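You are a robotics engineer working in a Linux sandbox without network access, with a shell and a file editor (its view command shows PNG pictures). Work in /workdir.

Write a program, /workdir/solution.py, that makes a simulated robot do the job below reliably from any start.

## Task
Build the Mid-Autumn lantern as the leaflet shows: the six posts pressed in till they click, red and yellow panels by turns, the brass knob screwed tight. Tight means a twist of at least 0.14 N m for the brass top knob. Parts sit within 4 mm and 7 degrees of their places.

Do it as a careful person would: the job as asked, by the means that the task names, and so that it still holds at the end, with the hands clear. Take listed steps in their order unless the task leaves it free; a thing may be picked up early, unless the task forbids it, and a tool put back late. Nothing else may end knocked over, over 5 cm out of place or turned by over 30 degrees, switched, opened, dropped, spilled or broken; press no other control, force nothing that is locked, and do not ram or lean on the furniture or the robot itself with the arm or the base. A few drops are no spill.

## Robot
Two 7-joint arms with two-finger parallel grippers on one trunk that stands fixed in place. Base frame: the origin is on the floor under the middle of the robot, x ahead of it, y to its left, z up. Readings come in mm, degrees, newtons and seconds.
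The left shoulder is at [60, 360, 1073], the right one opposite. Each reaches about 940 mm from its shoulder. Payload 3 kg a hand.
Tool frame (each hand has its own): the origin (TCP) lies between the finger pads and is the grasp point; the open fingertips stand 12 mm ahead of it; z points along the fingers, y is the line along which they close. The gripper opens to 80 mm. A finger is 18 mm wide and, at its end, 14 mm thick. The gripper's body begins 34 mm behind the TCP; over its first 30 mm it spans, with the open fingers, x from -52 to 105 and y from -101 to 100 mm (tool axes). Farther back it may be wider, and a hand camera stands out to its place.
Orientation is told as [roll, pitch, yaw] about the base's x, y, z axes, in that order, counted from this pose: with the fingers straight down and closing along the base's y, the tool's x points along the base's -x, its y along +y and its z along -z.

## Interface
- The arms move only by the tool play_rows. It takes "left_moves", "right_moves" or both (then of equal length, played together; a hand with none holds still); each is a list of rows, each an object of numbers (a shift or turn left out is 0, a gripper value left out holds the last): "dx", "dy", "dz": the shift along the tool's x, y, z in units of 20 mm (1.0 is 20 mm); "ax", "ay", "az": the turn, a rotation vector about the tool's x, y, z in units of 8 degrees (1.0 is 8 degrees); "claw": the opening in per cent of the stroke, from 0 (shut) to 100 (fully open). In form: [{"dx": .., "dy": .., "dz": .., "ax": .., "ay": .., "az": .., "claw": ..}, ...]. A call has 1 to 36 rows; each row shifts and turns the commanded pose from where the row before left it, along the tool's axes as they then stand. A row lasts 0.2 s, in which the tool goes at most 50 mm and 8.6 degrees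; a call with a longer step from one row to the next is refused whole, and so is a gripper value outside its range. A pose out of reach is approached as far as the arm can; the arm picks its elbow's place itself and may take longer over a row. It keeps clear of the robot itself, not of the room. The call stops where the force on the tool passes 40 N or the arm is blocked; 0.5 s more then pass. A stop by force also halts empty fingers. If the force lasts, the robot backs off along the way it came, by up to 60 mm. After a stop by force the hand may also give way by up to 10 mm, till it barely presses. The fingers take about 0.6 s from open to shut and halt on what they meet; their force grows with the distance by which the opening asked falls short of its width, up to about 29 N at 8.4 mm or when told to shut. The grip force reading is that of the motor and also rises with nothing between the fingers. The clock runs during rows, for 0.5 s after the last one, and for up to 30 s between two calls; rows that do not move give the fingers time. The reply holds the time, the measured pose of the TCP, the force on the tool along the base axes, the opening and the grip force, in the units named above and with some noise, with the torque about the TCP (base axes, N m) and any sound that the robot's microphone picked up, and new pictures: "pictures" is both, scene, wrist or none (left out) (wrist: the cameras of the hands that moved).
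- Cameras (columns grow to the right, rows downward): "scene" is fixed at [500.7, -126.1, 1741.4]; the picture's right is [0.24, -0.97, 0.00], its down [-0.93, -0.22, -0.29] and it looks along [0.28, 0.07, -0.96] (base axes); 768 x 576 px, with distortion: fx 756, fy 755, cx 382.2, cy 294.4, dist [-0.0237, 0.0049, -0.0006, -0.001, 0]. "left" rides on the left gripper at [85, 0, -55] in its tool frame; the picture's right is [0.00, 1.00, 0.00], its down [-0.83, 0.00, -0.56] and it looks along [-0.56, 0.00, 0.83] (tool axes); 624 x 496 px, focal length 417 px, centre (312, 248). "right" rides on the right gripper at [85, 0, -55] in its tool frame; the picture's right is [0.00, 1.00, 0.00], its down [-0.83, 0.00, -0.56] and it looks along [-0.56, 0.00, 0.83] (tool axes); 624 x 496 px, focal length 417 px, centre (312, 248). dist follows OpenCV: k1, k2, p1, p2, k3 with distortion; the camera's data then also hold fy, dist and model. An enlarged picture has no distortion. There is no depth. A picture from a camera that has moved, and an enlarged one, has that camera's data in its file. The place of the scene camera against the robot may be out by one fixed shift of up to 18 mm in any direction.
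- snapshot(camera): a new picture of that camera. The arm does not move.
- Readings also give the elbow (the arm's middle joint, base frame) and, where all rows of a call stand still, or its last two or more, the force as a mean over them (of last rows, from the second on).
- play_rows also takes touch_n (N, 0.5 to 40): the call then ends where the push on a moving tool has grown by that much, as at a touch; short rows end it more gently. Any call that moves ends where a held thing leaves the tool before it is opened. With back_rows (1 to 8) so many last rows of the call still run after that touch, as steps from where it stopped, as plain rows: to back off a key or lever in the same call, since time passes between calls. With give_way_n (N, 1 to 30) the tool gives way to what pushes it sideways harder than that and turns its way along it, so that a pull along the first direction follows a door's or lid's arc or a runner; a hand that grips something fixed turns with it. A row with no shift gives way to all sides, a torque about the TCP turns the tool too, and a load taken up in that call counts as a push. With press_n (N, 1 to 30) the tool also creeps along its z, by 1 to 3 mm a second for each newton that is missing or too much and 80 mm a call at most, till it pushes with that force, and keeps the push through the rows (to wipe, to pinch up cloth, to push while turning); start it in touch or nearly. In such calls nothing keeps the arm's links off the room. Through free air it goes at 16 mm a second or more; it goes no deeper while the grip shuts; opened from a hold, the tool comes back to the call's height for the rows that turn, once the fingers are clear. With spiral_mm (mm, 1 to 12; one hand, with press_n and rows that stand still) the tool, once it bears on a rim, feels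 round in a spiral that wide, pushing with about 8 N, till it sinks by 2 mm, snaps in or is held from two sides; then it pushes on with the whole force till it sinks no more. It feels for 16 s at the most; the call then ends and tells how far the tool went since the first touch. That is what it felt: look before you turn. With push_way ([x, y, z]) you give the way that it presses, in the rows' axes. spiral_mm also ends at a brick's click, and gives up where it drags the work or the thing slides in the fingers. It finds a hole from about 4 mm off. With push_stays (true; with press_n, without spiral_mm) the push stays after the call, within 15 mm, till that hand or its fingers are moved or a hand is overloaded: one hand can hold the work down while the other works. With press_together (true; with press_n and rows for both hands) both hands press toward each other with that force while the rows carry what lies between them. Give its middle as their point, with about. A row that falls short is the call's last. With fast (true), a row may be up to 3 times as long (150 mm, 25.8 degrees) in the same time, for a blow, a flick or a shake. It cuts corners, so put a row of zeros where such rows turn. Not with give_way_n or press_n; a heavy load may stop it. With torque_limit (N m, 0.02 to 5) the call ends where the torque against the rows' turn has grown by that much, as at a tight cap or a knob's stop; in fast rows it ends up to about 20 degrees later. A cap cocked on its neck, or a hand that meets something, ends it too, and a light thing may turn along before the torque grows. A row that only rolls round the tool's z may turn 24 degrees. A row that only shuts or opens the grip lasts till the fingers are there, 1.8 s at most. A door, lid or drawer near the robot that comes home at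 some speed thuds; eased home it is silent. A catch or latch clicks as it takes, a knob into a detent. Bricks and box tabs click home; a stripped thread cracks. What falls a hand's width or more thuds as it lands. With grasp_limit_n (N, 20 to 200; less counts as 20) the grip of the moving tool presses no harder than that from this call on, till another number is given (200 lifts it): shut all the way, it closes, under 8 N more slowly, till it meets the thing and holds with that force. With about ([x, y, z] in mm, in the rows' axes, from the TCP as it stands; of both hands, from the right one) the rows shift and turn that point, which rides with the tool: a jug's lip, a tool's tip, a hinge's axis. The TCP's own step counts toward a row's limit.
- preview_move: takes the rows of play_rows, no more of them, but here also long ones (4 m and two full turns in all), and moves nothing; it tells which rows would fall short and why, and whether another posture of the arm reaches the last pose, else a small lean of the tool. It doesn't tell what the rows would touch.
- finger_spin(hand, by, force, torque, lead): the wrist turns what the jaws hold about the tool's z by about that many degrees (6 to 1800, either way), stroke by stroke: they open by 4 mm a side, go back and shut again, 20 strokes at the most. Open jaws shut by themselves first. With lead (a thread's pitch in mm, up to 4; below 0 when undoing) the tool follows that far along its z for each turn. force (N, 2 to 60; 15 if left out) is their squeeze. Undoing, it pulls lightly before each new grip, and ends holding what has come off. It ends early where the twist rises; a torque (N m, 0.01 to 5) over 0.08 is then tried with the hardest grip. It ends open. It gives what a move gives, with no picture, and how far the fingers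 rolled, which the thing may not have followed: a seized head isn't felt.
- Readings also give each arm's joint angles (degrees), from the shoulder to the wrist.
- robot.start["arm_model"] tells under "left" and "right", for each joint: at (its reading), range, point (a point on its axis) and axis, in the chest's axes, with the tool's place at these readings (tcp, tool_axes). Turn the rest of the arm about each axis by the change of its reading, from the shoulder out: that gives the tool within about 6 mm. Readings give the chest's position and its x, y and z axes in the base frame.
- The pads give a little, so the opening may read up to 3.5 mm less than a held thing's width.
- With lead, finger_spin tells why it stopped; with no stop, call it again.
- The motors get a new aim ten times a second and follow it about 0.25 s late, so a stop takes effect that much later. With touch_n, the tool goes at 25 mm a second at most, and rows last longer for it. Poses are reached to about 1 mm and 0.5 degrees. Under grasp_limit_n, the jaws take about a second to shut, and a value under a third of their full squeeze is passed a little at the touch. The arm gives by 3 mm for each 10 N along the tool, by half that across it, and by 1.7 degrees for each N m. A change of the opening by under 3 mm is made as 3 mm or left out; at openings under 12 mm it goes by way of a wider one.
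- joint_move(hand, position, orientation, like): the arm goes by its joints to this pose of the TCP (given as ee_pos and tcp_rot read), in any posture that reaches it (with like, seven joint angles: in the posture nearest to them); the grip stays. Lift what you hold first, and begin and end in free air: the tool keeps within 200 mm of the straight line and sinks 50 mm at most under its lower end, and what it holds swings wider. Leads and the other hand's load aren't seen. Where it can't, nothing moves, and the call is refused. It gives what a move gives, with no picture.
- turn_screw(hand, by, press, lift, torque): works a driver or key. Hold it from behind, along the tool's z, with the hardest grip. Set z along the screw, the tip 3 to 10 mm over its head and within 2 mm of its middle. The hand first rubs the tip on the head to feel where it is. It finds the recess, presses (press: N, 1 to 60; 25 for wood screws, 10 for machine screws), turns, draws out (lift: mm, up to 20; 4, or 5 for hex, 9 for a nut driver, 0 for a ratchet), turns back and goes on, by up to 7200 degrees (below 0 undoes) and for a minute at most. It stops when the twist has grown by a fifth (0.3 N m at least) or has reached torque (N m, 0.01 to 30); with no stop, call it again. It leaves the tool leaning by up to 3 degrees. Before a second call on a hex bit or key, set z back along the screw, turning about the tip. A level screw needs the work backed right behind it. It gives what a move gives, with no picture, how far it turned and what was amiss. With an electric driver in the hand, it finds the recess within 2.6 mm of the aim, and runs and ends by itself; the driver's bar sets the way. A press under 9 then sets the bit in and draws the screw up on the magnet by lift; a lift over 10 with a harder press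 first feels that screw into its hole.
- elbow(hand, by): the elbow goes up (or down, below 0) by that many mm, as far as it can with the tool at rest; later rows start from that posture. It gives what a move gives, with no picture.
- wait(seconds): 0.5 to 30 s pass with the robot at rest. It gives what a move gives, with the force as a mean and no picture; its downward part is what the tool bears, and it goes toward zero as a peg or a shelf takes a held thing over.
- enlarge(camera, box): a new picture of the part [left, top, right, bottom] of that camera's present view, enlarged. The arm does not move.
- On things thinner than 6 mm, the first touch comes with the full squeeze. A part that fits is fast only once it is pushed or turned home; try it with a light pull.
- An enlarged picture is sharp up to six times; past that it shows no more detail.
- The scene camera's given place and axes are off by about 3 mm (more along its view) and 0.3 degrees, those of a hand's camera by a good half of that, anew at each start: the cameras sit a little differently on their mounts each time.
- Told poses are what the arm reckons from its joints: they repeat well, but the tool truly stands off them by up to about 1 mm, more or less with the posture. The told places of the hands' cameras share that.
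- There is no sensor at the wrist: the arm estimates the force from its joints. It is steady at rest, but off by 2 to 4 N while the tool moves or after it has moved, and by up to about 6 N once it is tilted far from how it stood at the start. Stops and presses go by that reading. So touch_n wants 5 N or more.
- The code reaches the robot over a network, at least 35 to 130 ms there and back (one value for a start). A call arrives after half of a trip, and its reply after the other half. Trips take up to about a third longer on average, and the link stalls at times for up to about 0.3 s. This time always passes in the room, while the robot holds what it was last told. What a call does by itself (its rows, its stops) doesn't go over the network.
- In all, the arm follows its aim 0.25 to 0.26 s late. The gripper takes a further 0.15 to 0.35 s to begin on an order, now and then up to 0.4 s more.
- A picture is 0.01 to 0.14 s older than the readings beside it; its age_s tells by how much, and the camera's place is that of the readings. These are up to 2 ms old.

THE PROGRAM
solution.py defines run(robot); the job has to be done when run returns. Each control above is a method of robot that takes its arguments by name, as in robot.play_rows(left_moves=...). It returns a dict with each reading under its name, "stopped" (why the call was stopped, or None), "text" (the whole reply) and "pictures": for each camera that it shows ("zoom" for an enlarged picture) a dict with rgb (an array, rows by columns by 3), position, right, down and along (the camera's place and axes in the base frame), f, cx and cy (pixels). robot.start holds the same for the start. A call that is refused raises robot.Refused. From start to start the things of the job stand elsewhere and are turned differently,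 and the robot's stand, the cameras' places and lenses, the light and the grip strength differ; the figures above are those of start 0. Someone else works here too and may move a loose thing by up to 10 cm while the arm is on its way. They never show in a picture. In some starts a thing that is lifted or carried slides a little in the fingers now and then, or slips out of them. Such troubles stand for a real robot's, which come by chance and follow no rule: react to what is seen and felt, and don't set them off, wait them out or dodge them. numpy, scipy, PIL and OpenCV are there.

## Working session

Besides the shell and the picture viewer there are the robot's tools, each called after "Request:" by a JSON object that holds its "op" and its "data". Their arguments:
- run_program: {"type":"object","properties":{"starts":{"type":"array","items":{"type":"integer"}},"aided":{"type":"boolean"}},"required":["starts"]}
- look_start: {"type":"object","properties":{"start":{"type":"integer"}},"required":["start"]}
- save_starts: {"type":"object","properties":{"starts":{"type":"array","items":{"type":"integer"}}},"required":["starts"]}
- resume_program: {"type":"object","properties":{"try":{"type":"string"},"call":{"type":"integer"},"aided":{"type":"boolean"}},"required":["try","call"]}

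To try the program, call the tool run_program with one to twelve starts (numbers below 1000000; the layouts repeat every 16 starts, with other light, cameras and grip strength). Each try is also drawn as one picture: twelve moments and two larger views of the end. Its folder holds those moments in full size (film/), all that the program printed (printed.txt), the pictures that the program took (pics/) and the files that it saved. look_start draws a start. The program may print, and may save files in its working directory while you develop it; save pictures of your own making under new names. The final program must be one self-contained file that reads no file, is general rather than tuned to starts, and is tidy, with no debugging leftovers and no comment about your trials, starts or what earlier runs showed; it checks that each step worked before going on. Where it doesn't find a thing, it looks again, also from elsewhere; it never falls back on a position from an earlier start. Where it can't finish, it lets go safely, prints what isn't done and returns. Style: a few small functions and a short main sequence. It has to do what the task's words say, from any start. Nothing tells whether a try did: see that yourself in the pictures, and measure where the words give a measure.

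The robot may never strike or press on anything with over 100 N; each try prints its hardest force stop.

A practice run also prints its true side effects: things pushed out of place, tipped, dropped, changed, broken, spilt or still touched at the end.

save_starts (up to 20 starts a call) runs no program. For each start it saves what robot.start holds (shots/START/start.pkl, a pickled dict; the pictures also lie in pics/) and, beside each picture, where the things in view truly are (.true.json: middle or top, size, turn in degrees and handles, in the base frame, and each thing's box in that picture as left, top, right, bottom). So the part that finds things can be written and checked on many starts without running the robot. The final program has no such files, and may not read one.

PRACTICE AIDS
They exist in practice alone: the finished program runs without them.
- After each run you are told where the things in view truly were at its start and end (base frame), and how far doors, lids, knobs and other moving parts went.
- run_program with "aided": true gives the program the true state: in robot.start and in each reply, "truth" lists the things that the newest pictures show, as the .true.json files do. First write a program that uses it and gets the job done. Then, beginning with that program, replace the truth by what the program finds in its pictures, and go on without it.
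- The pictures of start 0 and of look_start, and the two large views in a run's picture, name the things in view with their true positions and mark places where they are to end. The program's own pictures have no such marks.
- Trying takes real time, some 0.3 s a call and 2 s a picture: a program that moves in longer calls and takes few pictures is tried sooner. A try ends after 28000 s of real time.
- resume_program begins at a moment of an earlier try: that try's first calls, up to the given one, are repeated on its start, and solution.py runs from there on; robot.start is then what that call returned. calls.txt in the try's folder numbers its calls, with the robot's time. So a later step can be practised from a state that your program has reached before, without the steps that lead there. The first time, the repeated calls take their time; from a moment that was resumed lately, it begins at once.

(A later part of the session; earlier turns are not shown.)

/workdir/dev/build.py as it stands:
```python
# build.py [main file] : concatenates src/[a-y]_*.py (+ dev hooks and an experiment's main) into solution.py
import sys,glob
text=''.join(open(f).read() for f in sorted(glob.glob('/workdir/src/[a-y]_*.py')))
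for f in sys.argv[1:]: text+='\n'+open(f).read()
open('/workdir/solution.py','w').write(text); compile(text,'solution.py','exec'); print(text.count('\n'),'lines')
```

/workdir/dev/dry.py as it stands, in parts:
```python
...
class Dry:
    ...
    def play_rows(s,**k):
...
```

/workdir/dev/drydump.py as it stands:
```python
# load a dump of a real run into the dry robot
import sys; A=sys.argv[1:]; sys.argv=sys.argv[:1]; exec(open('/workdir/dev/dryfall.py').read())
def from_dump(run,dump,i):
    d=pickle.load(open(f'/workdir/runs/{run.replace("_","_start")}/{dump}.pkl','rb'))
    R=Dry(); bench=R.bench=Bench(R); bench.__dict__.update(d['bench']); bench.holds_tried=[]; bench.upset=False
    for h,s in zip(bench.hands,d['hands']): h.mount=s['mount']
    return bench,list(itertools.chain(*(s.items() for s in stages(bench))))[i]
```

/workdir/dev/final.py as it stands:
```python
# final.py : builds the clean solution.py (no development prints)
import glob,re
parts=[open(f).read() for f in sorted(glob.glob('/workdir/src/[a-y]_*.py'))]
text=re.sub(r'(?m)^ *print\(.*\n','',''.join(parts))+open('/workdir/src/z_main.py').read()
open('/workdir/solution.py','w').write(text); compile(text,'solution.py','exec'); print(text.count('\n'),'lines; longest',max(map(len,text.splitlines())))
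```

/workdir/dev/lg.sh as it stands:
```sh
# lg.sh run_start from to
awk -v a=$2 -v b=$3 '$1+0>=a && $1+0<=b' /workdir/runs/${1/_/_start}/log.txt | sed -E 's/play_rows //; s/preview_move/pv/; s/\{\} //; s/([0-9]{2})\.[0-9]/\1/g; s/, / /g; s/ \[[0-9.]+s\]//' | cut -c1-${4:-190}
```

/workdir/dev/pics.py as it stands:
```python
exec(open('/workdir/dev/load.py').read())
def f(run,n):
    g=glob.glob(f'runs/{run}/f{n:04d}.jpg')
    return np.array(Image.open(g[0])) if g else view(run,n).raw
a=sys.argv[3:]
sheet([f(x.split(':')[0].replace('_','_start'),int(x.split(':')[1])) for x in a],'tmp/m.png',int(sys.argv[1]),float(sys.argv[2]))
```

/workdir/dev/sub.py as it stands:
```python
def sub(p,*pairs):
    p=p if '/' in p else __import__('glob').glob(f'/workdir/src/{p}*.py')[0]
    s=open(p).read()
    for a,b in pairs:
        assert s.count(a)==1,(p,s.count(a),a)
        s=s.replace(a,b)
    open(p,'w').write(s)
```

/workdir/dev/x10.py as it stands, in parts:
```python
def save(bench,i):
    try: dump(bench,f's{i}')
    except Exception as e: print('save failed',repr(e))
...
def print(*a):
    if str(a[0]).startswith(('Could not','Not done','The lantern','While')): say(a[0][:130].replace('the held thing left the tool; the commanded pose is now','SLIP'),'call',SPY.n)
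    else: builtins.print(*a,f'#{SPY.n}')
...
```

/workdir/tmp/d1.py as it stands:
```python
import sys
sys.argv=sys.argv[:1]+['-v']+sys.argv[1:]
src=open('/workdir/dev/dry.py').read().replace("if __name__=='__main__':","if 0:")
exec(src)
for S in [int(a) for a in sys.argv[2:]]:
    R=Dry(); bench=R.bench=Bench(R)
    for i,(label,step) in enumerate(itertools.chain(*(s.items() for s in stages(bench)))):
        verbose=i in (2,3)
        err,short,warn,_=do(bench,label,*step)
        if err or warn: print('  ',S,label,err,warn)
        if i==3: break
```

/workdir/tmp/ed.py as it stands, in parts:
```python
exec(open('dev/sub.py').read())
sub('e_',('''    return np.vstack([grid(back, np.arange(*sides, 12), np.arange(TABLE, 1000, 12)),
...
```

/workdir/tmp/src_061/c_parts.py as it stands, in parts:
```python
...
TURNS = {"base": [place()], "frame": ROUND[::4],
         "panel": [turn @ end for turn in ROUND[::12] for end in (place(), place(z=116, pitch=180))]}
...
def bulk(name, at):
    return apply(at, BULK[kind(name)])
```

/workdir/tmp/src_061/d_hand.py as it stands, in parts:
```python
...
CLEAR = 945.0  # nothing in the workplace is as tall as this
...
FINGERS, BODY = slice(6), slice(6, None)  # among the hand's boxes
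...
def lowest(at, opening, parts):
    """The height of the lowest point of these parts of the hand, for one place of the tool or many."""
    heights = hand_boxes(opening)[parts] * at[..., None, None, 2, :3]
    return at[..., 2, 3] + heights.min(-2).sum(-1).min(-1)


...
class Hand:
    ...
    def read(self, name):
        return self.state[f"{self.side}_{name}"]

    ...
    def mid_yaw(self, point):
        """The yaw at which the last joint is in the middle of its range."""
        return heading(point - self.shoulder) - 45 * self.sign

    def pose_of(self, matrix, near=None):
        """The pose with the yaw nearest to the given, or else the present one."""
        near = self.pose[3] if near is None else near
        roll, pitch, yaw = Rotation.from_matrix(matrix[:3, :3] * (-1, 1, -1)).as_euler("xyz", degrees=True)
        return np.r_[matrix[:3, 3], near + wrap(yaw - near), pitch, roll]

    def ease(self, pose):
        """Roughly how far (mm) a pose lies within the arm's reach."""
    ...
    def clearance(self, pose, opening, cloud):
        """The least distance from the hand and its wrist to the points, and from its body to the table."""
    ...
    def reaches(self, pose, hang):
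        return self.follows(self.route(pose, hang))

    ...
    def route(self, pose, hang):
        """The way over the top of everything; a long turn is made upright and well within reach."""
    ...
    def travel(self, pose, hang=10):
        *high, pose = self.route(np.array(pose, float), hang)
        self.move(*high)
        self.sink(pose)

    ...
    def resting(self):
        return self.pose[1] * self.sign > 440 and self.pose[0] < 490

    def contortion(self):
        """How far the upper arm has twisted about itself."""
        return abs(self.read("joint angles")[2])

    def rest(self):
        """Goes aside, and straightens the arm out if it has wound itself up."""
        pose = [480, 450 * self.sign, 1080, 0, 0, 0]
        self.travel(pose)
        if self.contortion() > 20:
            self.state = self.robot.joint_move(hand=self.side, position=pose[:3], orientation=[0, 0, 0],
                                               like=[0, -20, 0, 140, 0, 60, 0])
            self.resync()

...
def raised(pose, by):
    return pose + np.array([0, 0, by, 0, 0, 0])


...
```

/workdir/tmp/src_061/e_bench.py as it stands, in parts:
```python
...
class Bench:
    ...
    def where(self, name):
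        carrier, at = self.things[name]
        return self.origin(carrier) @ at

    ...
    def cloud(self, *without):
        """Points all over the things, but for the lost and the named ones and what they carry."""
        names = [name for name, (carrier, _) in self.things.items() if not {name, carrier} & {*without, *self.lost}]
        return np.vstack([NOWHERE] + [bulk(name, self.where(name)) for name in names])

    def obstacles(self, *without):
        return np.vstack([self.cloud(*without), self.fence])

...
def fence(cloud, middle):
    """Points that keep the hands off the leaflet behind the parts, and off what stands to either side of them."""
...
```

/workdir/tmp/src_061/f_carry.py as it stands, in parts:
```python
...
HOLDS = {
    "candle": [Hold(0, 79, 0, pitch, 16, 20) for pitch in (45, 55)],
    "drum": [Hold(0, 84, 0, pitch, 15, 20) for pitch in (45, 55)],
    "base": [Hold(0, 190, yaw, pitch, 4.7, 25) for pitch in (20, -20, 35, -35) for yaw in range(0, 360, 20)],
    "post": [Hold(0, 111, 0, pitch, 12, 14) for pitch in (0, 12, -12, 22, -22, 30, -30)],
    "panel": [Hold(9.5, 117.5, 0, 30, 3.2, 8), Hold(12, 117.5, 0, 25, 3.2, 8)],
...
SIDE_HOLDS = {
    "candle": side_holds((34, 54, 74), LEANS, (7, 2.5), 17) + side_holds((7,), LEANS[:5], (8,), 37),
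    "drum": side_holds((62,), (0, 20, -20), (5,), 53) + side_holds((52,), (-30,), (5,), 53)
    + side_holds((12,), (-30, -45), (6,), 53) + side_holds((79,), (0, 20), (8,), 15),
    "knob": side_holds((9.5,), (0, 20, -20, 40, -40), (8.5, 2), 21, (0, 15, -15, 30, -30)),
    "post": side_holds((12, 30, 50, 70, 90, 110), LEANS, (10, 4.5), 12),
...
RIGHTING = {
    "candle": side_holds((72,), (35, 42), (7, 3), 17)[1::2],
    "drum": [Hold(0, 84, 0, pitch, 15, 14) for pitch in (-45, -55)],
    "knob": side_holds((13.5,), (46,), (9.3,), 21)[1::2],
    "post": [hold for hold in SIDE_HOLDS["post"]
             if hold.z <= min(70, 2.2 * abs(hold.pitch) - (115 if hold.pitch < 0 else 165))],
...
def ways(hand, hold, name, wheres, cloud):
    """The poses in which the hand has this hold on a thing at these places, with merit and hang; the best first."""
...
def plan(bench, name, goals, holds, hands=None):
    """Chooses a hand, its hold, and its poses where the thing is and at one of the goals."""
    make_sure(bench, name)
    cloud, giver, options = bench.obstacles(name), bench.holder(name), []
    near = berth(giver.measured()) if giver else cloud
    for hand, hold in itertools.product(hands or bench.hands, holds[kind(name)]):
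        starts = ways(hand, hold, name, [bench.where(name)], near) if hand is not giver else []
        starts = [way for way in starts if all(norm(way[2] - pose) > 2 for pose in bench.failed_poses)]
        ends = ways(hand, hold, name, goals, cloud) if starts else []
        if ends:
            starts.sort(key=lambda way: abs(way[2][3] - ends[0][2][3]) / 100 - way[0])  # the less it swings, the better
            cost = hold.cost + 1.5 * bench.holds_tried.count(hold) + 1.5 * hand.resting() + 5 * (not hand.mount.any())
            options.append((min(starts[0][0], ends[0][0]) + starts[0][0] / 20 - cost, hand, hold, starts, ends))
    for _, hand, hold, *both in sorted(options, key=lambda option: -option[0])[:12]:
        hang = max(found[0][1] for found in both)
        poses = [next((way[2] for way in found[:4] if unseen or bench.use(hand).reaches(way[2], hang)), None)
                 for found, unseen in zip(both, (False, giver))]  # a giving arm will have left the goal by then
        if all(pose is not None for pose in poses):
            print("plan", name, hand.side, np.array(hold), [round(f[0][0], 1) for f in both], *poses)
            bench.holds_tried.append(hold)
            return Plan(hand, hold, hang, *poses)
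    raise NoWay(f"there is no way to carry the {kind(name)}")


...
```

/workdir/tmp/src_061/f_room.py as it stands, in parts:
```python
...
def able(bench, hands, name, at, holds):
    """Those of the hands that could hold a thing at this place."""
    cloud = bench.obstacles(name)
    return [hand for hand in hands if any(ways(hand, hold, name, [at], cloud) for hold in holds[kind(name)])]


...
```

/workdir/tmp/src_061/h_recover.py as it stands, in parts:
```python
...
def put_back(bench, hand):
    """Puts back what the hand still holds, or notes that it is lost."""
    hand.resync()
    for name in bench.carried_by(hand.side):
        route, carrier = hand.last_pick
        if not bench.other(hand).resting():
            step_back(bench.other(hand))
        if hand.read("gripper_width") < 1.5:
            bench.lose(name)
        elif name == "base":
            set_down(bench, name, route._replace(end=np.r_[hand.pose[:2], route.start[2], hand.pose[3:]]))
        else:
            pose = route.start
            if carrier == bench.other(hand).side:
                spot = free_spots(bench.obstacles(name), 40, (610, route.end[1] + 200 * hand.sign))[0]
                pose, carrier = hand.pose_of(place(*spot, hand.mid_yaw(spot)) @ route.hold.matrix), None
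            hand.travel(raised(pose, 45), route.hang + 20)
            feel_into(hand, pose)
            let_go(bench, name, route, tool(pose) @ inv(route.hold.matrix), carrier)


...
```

```bash
cd /workdir && python - <<'E'
exec(open('dev/sub.py').read())
sub('f_c',("""ends[0][2][3]) / 100 - way[0])  # the less it swings, the better""","""ends[0][2][3]) / 700 - way[0])  # among equals, the least swing"""))
sub('d_h',('''    def rest(self):
        """Goes aside, and straightens the arm out if it has wound itself up."""
        pose = [480, 450 * self.sign, 1080, 0, 0, 0]
        self.travel(pose)
        if self.contortion() > 20:
''','''    def rest(self, hang=10):
        """Goes aside, and straightens the arm out if it has wound itself up or is stuck in free air."""
        pose = [480, 450 * self.sign, 1080, 0, 0, 0]
        try:
            self.travel(pose, hang)
        except Trouble:
            if self.state["stopped"] or self.pose[2] < CLEAR:
                raise
        if self.contortion() > 20 or not self.resting():
'''))
sub('h_r',("""            hand.travel(raised(pose, 45), route.hang + 20)
""","""            if not hand.reaches(pose, route.hang + 20):
                hand.rest(route.hang + 20)
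            hand.travel(raised(pose, 45), route.hang + 20)
"""))
E
cat > tmp/d2.py <<'E'
exec(open('/workdir/dev/drydump.py').read())
verbose=True
bench,(label,step)=from_dump('062_184','sr361',12); n='panel 0'; cloud=bench.obstacles(n)
print([h.side for h in able(bench,bench.hands,n,bench.where('base')@step[2],HOLDS)])
for h in bench.hands:
    print(h.side,[(hd.z,hd.pitch,hd.width,round(w[0][0],1),w[0][2][3].round()) for hd in RIGHTING['panel'] if (w:=ways(h,hd,n,[bench.where(n)],cloud))])
    print(h.side,len([1 for hd in SIDE_HOLDS['panel'] if ways(h,hd,n,[bench.where(n)],cloud)]))
print(do(bench,label,*step))
E
python tmp/d2.py | cut -c1-400; sh dev/lg.sh 062_184 361 364 | cut -c1-200; python dev/pics.py 2 0.8 062_184:329 062_184:341
```

```text
['left', 'right']
left []
left 0
right []
right 0
slide in panel 1
('TROUBLE there is no way to carry the panel', '', '', 2)
361 l enlarge 0 {'camera': 'left' 'box': [242 4 530 233]} ['stopped' '2.17 times; it has an f cx and cy of its own']
362 l 36 t718 [479 449 1079] [0.1 -0.3 0.0] F[1.7 1.0 -0.3] w79 g0.0 q[-28 -21 15 139 6.6 61 -17]  
363 r 6 t720 [600 -364 1084] [-0.2 9.9 -0.1] F[0.7 -1.3 -1.6] w79 g0.0 q[-6.5 4.0 6.2 109 -0.6 76 0.1]  
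364 r 3 t721 [600 -365 1084] [-0.1 9.8 -0.2] F[0.5 -0.4 -1.1] w79 g0.2 q[-6.5 4.1 6.2 109 -0.6 76 0.0]  Traceback (most recent call last):
  File "/workdir/dev/pics.py", line 6, in <module>
    sheet([f(x.split(':')[0].replace('_','_start'),int(x.split(':')[1])) for x in a],'tmp/m.png',int(sys.argv[1]),float(sys.argv[2]))
           ~^^^^^^^^^^^^^^^^^^^^^^^^^^^^^^^^^^^^^^^^^^^^^^^^^^^^^^^^^^^^
  File "/workdir/dev/pics.py", line 4, in f
    return np.array(Image.open(g[0])) if g else view(run,n).raw
                                                ~~~~^^^^^^^
  File "<string>", line 13, in view
IndexError: list index out of range
```

```bash
cd /workdir && cat > tmp/d2.py <<'E'
exec(open('/workdir/dev/drydump.py').read())
bench,(label,step)=from_dump('062_184','sr361',12); n='panel 0'; cloud=bench.obstacles(n); h=bench.left
print('fence back',bench.fence[:,0].max(),'panel x',bulk(n,bench.where(n))[:,0].min(),bulk(n,bench.where(n))[:,0].max())
for hd in SIDE_HOLDS['panel']:
    if hd.width<10 or hd.cost==0: continue
    for T in TURNS['panel']:
        at=bench.where(n)@T; M=at@hd.matrix; op=hd.width+hd.spare
        if M[2,2]<-.44 and hd.z==35 and abs(abs(hd.pitch)-90) in (0,30):
            p=h.pose_of(M,h.mid_yaw(at[:3,3]))
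            print(hd.z,hd.pitch,p.round(),'tips',lowest(M,op,FINGERS).round(1),'ease',round(h.ease(p)),'things',round(h.clearance(p,op,bench.cloud(n)),1),'fence',round(h.clearance(p,op,bench.fence),1))
E
python tmp/d2.py | cut -c1-200; python - <<'E'
from PIL import Image
Image.open('/workdir/runs/062_start184/film.png').crop((50,600,590,1000)).save('/workdir/tmp/m.png')
E
```

```text
fence back 907.7970680759412 panel x 715.4138377606639 832.2143310915067
35 90 [ 751.   33.  732. -179.    0.    0.] tips 719.8 ease 15 things -35.0 fence 45.8
35 90 [797.  33. 732.   1.  -0.   0.] tips 719.8 ease -25 things -6.4 fence 45.8
35 -90 [751.  33. 732.   1.   0.  -0.] tips 719.8 ease 15 things -35.0 fence 45.8
35 -90 [ 797.   33.  732. -179.    0.   -0.] tips 719.8 ease -25 things -6.4 fence 10.9
35 60 [ 751.   33.  735. -179.  -30.    0.] tips 719.8 ease -84 things 4.5 fence -7.4
35 60 [797.  33. 735.   1. -30.   0.] tips 719.8 ease 41 things -51.6 fence 4.5
35 -60 [751.  33. 735.   1.  30.  -0.] tips 719.8 ease -84 things 4.1 fence -7.4
35 -60 [ 797.   33.  735. -179.   30.    0.] tips 719.8 ease 41 things -51.6 fence 27.7
35 120 [ 751.   33.  735. -179.   30.    0.] tips 719.8 ease 80 things -42.4 fence 27.7
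35 120 [797.  33. 735.   1.  30.   0.] tips 719.8 ease -127 things 26.2 fence -38.5
35 -120 [751.  33. 735.   1. -30.  -0.] tips 719.8 ease 80 things -42.4 fence 4.5
35 -120 [ 797.   33.  735. -179.  -30.   -0.] tips 719.8 ease -127 things 4.5 fence -38.5
```

View /workdir/tmp/m.png

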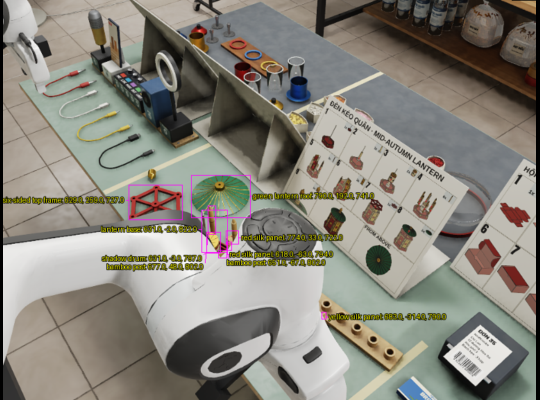

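```bash
cd /workdir && export OMP_NUM_THREADS=1; (python tmp/d1.py 0 1 2 3 4 5 6 7 > tmp/a.txt & python tmp/d1.py 8 9 10 11 12 13 14 15 > tmp/b.txt; wait); cat tmp/a.txt tmp/b.txt | grep -v "^put on" | python -c "
import sys,re
for l in sys.stdin:
    b=re.findall(r'\[([^\]]*)\]',l)
    print(l.split()[1][0]+l.split()[2][0],b[2].split()[3],'>',b[3].split()[3],end=' | ') if len(b)==4 else print(l)
"; echo; python dev/resume.py 062_175:st167:3:3
```

```text
cl -135. > -199.8 | dl -120. > -199.8 | cl -120. > -196.8 | dl -120. > -196.8 | cl -120. > -195.6 | dl -120. > -195.6 | cl -120. > -191.5 | dl -105. > -191.5 | cl -120. > -197.3 | dl -120. > -197.3 | cl -105. > -191.3 | dl -120. > -191.3 | cr 165. > 162.7 | dr 195. > 162.7 | cl -135. > -204.7 | dl -120. > -219.7 | cl -120. > -190.3 | dl -120. > -190.3 | cl -120. > -194.3 | dl -105. > -194.3 | cl -135. > -195.7 | dl -120. > -195.7 | cl -135. > -195.6 | dl -120. > -195.6 | cl -120. > -194.3 | dl -105. > -194.3 | cl -120. > -192.7 | dl -120. > -192.7 | cl -135. > -212.4 | dl -120. > -227.4 | cl -105. > -190.2 | dl -105. > -190.2 | 
1737 lines
resume 062_start175 call 167
```

Request:
{"op": "resume_program", "data": {"try": "062_start175", "call": 167}}

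```text
start 175: the program ran to its end; ended at 371 s after 30 calls; force stops 0; side effects: lan drum is still touched; picture: runs/063_start175/film.png
truly, at the start (base frame, mm): lantern base middle [792.0, -46.0, 822.0], turned -85.0 degrees; red silk panel middle [684.0, -181.0, 790.0], turned -11.0 degrees; yellow silk panel middle [662.0, -290.0, 790.0], turned -11.0 degrees; red silk panel middle [677.0, -216.0, 790.0], turned -11.0 degrees; shadow drum middle [701.0, 400.0, 759.0], turned 46.0 degrees; yellow silk panel middle [655.0, -328.0, 790.0], turned -11.0 degrees; red silk panel middle [670.0, -253.0, 790.0], turned -11.0 degrees; yellow silk panel middle [647.0, -367.0, 790.0], turned -11.0 degrees; green lantern roof middle [805.0, 195.0, 741.0], turned -90.0 degrees; electric candle middle [593.0, 334.0, 762.0], turned -112.0 degrees; six-sided top frame middle [608.0, 165.0, 727.0], turned -165.0 degrees; bamboo post middle [848.0, -177.0, 797.0], turned 5.0 degrees; bamboo post middle [851.0, -218.0, 797.0], turned 5.0 degrees; bamboo post middle [855.0, -260.0, 797.0], turned 5.0 degrees; bamboo post middle [858.0, -302.0, 797.0], turned 5.0 degrees; bamboo post middle [862.0, -344.0, 797.0], turned 5.0 degrees
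truly, at the end (base frame, mm): lantern base middle [792.0, -46.0, 822.0], turned -85.0 degrees; red silk panel middle [684.0, -181.0, 790.0], turned -11.0 degrees; yellow silk panel middle [662.0, -290.0, 790.0], turned -11.0 degrees; red silk panel middle [677.0, -216.0, 790.0], turned -11.0 degrees; shadow drum middle [753.0, 134.0, 1001.0], turned 75.0 degrees; yellow silk panel middle [655.0, -328.0, 790.0], turned -11.0 degrees; red silk panel middle [670.0, -253.0, 790.0], turned -11.0 degrees; yellow silk panel middle [647.0, -367.0, 790.0], turned -11.0 degrees; green lantern roof middle [805.0, 195.0, 741.0], turned -90.0 degrees; electric candle middle [792.0, -47.0, 778.0], turned -158.0 degrees; six-sided top frame middle [608.0, 165.0, 727.0], turned -165.0 degrees; bamboo post middle [848.0, -177.0, 797.0], turned 5.0 degrees; bamboo post middle [851.0, -218.0, 797.0], turned 5.0 degrees; bamboo post middle [855.0, -260.0, 797.0], turned 5.0 degrees; bamboo post middle [858.0, -302.0, 797.0], turned 5.0 degrees; bamboo post middle [862.0, -344.0, 797.0], turned 5.0 degrees
Could not put on the drum: it found no way there; nothing moved. call 169
Could not put on the drum: it found no way there; nothing moved. call 171
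Could not put on the drum: it found no way there; nothing moved. call 173
Could not put on the drum: it found no way there; nothing moved. call 175
Could not put on the drum: it found no way there; nothing moved. call 177
Could not put on the drum: it found no way there; nothing moved. call 179
Could not put on the drum: it found no way there; nothing moved. call 181
Could not put on the drum: it found no way there; nothing moved. call 183
While withdrawing: it found no way there; nothing moved. call 185
While withdrawing: it found no way there; nothing moved. call 186
Not done: put on the drum, bring the base within reach, check the right camera, press in post 1, press in post 2, press in post 3, call 187
```

```bash
cd /workdir && head -2 runs/063_start175/log.txt | cut -c1-250; cat > solution.py <<'E'
def run(robot):
    s=robot.start; p=list(s['left_ee_pos']); o=list(s['left_tcp_rot']); like=[0,-20,0,140,0,60,0]
    for label,k in (('rest any',dict(position=[480,450,1080],orientation=[0,0,0])),
                    ('rest same turn any',dict(position=[480,450,1080],orientation=o)),
                    ('above like',dict(position=[p[0]-80,p[1],1150],orientation=o,like=like)),
                    ('above any',dict(position=[p[0]-80,p[1],1150],orientation=o))):
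        try:
            r=robot.joint_move(hand='left',**k); print(label,'ok',r['left_joint angles'],r['left_gripper_width'])
            r=robot.joint_move(hand='left',position=[480,450,1080],orientation=[0,0,0],like=like); print('then rest',r['left_joint angles'],r['left_gripper_width']); break
        except robot.Refused as e: print(label,e)
E
```

```text
168 l preview_move 6 {} left hand would fall short: row 1 (row 1: joint 5, 6 at its end (1 is at the shoulder); short by 18.0 mm and 0.0 degrees; another posture of the arm r [0.2s]
169 l play_rows 36 {} t360.7 [755.9, 132.9, 1030.7] [0.0, 44.9, 179.4] F[1.6, -2.6, 1.1] w14.6 g26.8 q[44.4, 45.4, -38.7, 65.7, -163.2, -33.3, 14.4]   [1.0s]
```

Request:
{"op": "resume_program", "data": {"try": "062_start175", "call": 167}}

```text
start 175: the program ran to its end; ended at 363 s after 5 calls; force stops 0; side effects: lan drum is still touched; picture: runs/064_start175/film.png
truly, at the start (base frame, mm): lantern base middle [792.0, -46.0, 822.0], turned -85.0 degrees; red silk panel middle [684.0, -181.0, 790.0], turned -11.0 degrees; yellow silk panel middle [662.0, -290.0, 790.0], turned -11.0 degrees; red silk panel middle [677.0, -216.0, 790.0], turned -11.0 degrees; shadow drum middle [701.0, 400.0, 759.0], turned 46.0 degrees; yellow silk panel middle [655.0, -328.0, 790.0], turned -11.0 degrees; red silk panel middle [670.0, -253.0, 790.0], turned -11.0 degrees; yellow silk panel middle [647.0, -367.0, 790.0], turned -11.0 degrees; green lantern roof middle [805.0, 195.0, 741.0], turned -90.0 degrees; electric candle middle [593.0, 334.0, 762.0], turned -112.0 degrees; six-sided top frame middle [608.0, 165.0, 727.0], turned -165.0 degrees; bamboo post middle [848.0, -177.0, 797.0], turned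 5.0 degrees; bamboo post middle [851.0, -218.0, 797.0], turned 5.0 degrees; bamboo post middle [855.0, -260.0, 797.0], turned 5.0 degrees; bamboo post middle [858.0, -302.0, 797.0], turned 5.0 degrees; bamboo post middle [862.0, -344.0, 797.0], turned 5.0 degrees
truly, at the end (base frame, mm): lantern base middle [792.0, -46.0, 822.0], turned -85.0 degrees; red silk panel middle [684.0, -181.0, 790.0], turned -11.0 degrees; yellow silk panel middle [662.0, -290.0, 790.0], turned -11.0 degrees; red silk panel middle [677.0, -216.0, 790.0], turned -11.0 degrees; shadow drum middle [479.0, 450.0, 1036.0], turned 75.0 degrees; yellow silk panel middle [655.0, -328.0, 790.0], turned -11.0 degrees; red silk panel middle [670.0, -253.0, 790.0], turned -11.0 degrees; yellow silk panel middle [647.0, -367.0, 790.0], turned -11.0 degrees; green lantern roof middle [805.0, 195.0, 741.0], turned -90.0 degrees; electric candle middle [792.0, -47.0, 778.0], turned -158.0 degrees; six-sided top frame middle [608.0, 165.0, 727.0], turned -165.0 degrees; bamboo post middle [848.0, -177.0, 797.0], turned 5.0 degrees; bamboo post middle [851.0, -218.0, 797.0], turned 5.0 degrees; bamboo post middle [855.0, -260.0, 797.0], turned 5.0 degrees; bamboo post middle [858.0, -302.0, 797.0], turned 5.0 degrees; bamboo post middle [862.0, -344.0, 797.0], turned 5.0 degrees
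rest any it found no way there; nothing moved
rest same turn any ok [-9.2, -19.0, -18.2, 141.8, -137.0, -21.0, -64.9] 14.6
rest same turn any it found no way there; nothing moved
above like it found no way there; nothing moved
above any it found no way there; nothing moved
```

```bash
cd /workdir && cp tmp/src_061/d_hand.py src/d_hand.py && cp tmp/src_061/h_recover.py src/h_recover.py && diff -r src tmp/src_061; python - <<'E'
import re,glob,numpy as np
def stats(run):
    full=open(run+'/full.txt').read(); log=open(run+'/log.txt').read()
    marks=[(int(a),int(b)) for a,b in re.findall(r'== (\d+) .* call (\d+)',full)]+[(99,9999)]
    Q={int(n):np.array(eval(q)) for n,q in re.findall(r'(?m)^(\d+) . play_rows.* q(\[[^\]]*\])',log)}
    plans=[(int(n),l) for l,n in re.findall(r'(?m)^(plan .*) #(\d+)',full)]
    for (i,a),(_,b) in zip(marks,marks[1:]):
        q=np.array([v for n,v in Q.items() if a<n<=b]); p=[re.findall(r'\[([^\]]*)\]',l) for n,l in plans if a<n<=b]
        if p and len(q): yield i,float(p[0][2].split()[3]),float(p[0][3].split()[3]),abs(q[:,2]).max(),abs(q[:,4]).max(),q[:,5].min()
for run in sorted(glob.glob('runs/062_*')):
    print(run[-3:],' | '.join('%d: %.0f>%.0f q3 %.0f q5 %.0f q6 %.0f'%s for s in stats(run) if s[0] in(2,3)))
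for pat in ('054','055','062'):
    S=np.array([s for run in glob.glob(f'runs/{pat}_*') for s in stats(run)])
    for lab,m in (('candle/drum',S[:,0]<4),('posts',(S[:,0]>5)&(S[:,0]<12)),('panels',(S[:,0]>11)&(S[:,0]<18)),('top',S[:,0]>17)):
        print(pat,lab,'q3',np.percentile(S[m,3],[50,90,100]).round(),'q5',np.percentile(S[m,4],[50,90,100]).round(),'q6',np.percentile(S[m,5],[50,10,0]).round())
E
```

```text
diff -r src/f_carry.py tmp/src_061/f_carry.py
79c79
<             starts.sort(key=lambda way: abs(way[2][3] - ends[0][2][3]) / 700 - way[0])  # among equals, the least swing
---
>             starts.sort(key=lambda way: abs(way[2][3] - ends[0][2][3]) / 100 - way[0])  # the less it swings, the better
175 2: -226>-160 q3 133 q5 123 q6 2 | 3: -210>-160 q3 40 q5 163 q6 -33
176 2: -136>-168 q3 17 q5 81 q6 36 | 3: -120>-169 q3 14 q5 72 q6 36
177 2: -106>-197 q3 14 q5 60 q6 7 | 3: -120>-197 q3 14 q5 76 q6 4
178 2: -226>-239 q3 65 q5 60 q6 -13 | 3: -120>-240 q3 60 q5 78 q6 22
179 2: -226>-236 q3 133 q5 102 q6 -29 | 3: -210>-237 q3 65 q5 53 q6 -20
180 2: -120>-197 q3 21 q5 73 q6 8 | 3: -136>-197 q3 17 q5 79 q6 6
181 2: -106>-161 q3 15 q5 74 q6 37 | 3: -120>-160 q3 14 q5 73 q6 37
182 2: 164>193 q3 18 q5 72 q6 -9 | 3: 194>193 q3 23 q5 48 q6 -10
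183 2: -136>-205 q3 34 q5 87 q6 16 | 3: -120>-220 q3 35 q5 83 q6 -1
184 2: -120>-161 q3 20 q5 76 q6 44 | 3: -120>-160 q3 17 q5 75 q6 44
185 2: -120>-164 q3 14 q5 75 q6 39 | 3: -106>-164 q3 13 q5 71 q6 38
186 2: -136>-166 q3 20 q5 83 q6 41 | 3: -120>-166 q3 19 q5 79 q6 40
054 candle/drum q3 [ 30. 115. 132.] q5 [69. 80. 83.] q6 [ 25.   3. -11.]
054 posts q3 [ 22.  52. 129.] q5 [20. 55. 78.] q6 [31. 16. -9.]
054 panels q3 [ 39.  78. 135.] q5 [66. 88. 95.] q6 [ 8. -1. -8.]
054 top q3 [ 42. 155. 156.] q5 [ 28. 111. 122.] q6 [34. -4. -5.]
055 candle/drum q3 [ 22.  57. 144.] q5 [68. 79. 94.] q6 [33. -0. -6.]
055 posts q3 [32. 56. 94.] q5 [25. 60. 76.] q6 [32. 15. -2.]
055 panels q3 [ 58. 132. 142.] q5 [ 70.  90. 102.] q6 [12. -0. -9.]
055 top q3 [ 52. 133. 157.] q5 [ 27.  66. 100.] q6 [34. -2. -5.]
062 candle/drum q3 [ 19.  65. 133.] q5 [ 75.  97. 163.] q6 [ 12. -18. -33.]
062 posts q3 [18. 41. 62.] q5 [16. 36. 56.] q6 [31. 18. -7.]
062 panels q3 [ 37.  78. 135.] q5 [61. 87. 98.] q6 [ 7. -2. -7.]
062 top q3 [ 50. 153. 157.] q5 [ 27.  68. 117.] q6 [38. -3. -5.]
```

```bash
cd /workdir; cp -r src tmp/src_065 && python dev/final.py && cp solution.py tmp/solution_065.py && python -m pyflakes solution.py 2>/dev/null; grep -n "print\|open(\|truth" solution.py
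```

```text
1628 lines; longest 120
1601:            print(f"Could not {title}: {trouble}.")
1620:            print(f"While withdrawing: {trouble}.")
1628:    print("The lantern is built." if built else f"Not done: {', '.join(itertools.chain(*job))}.")
```

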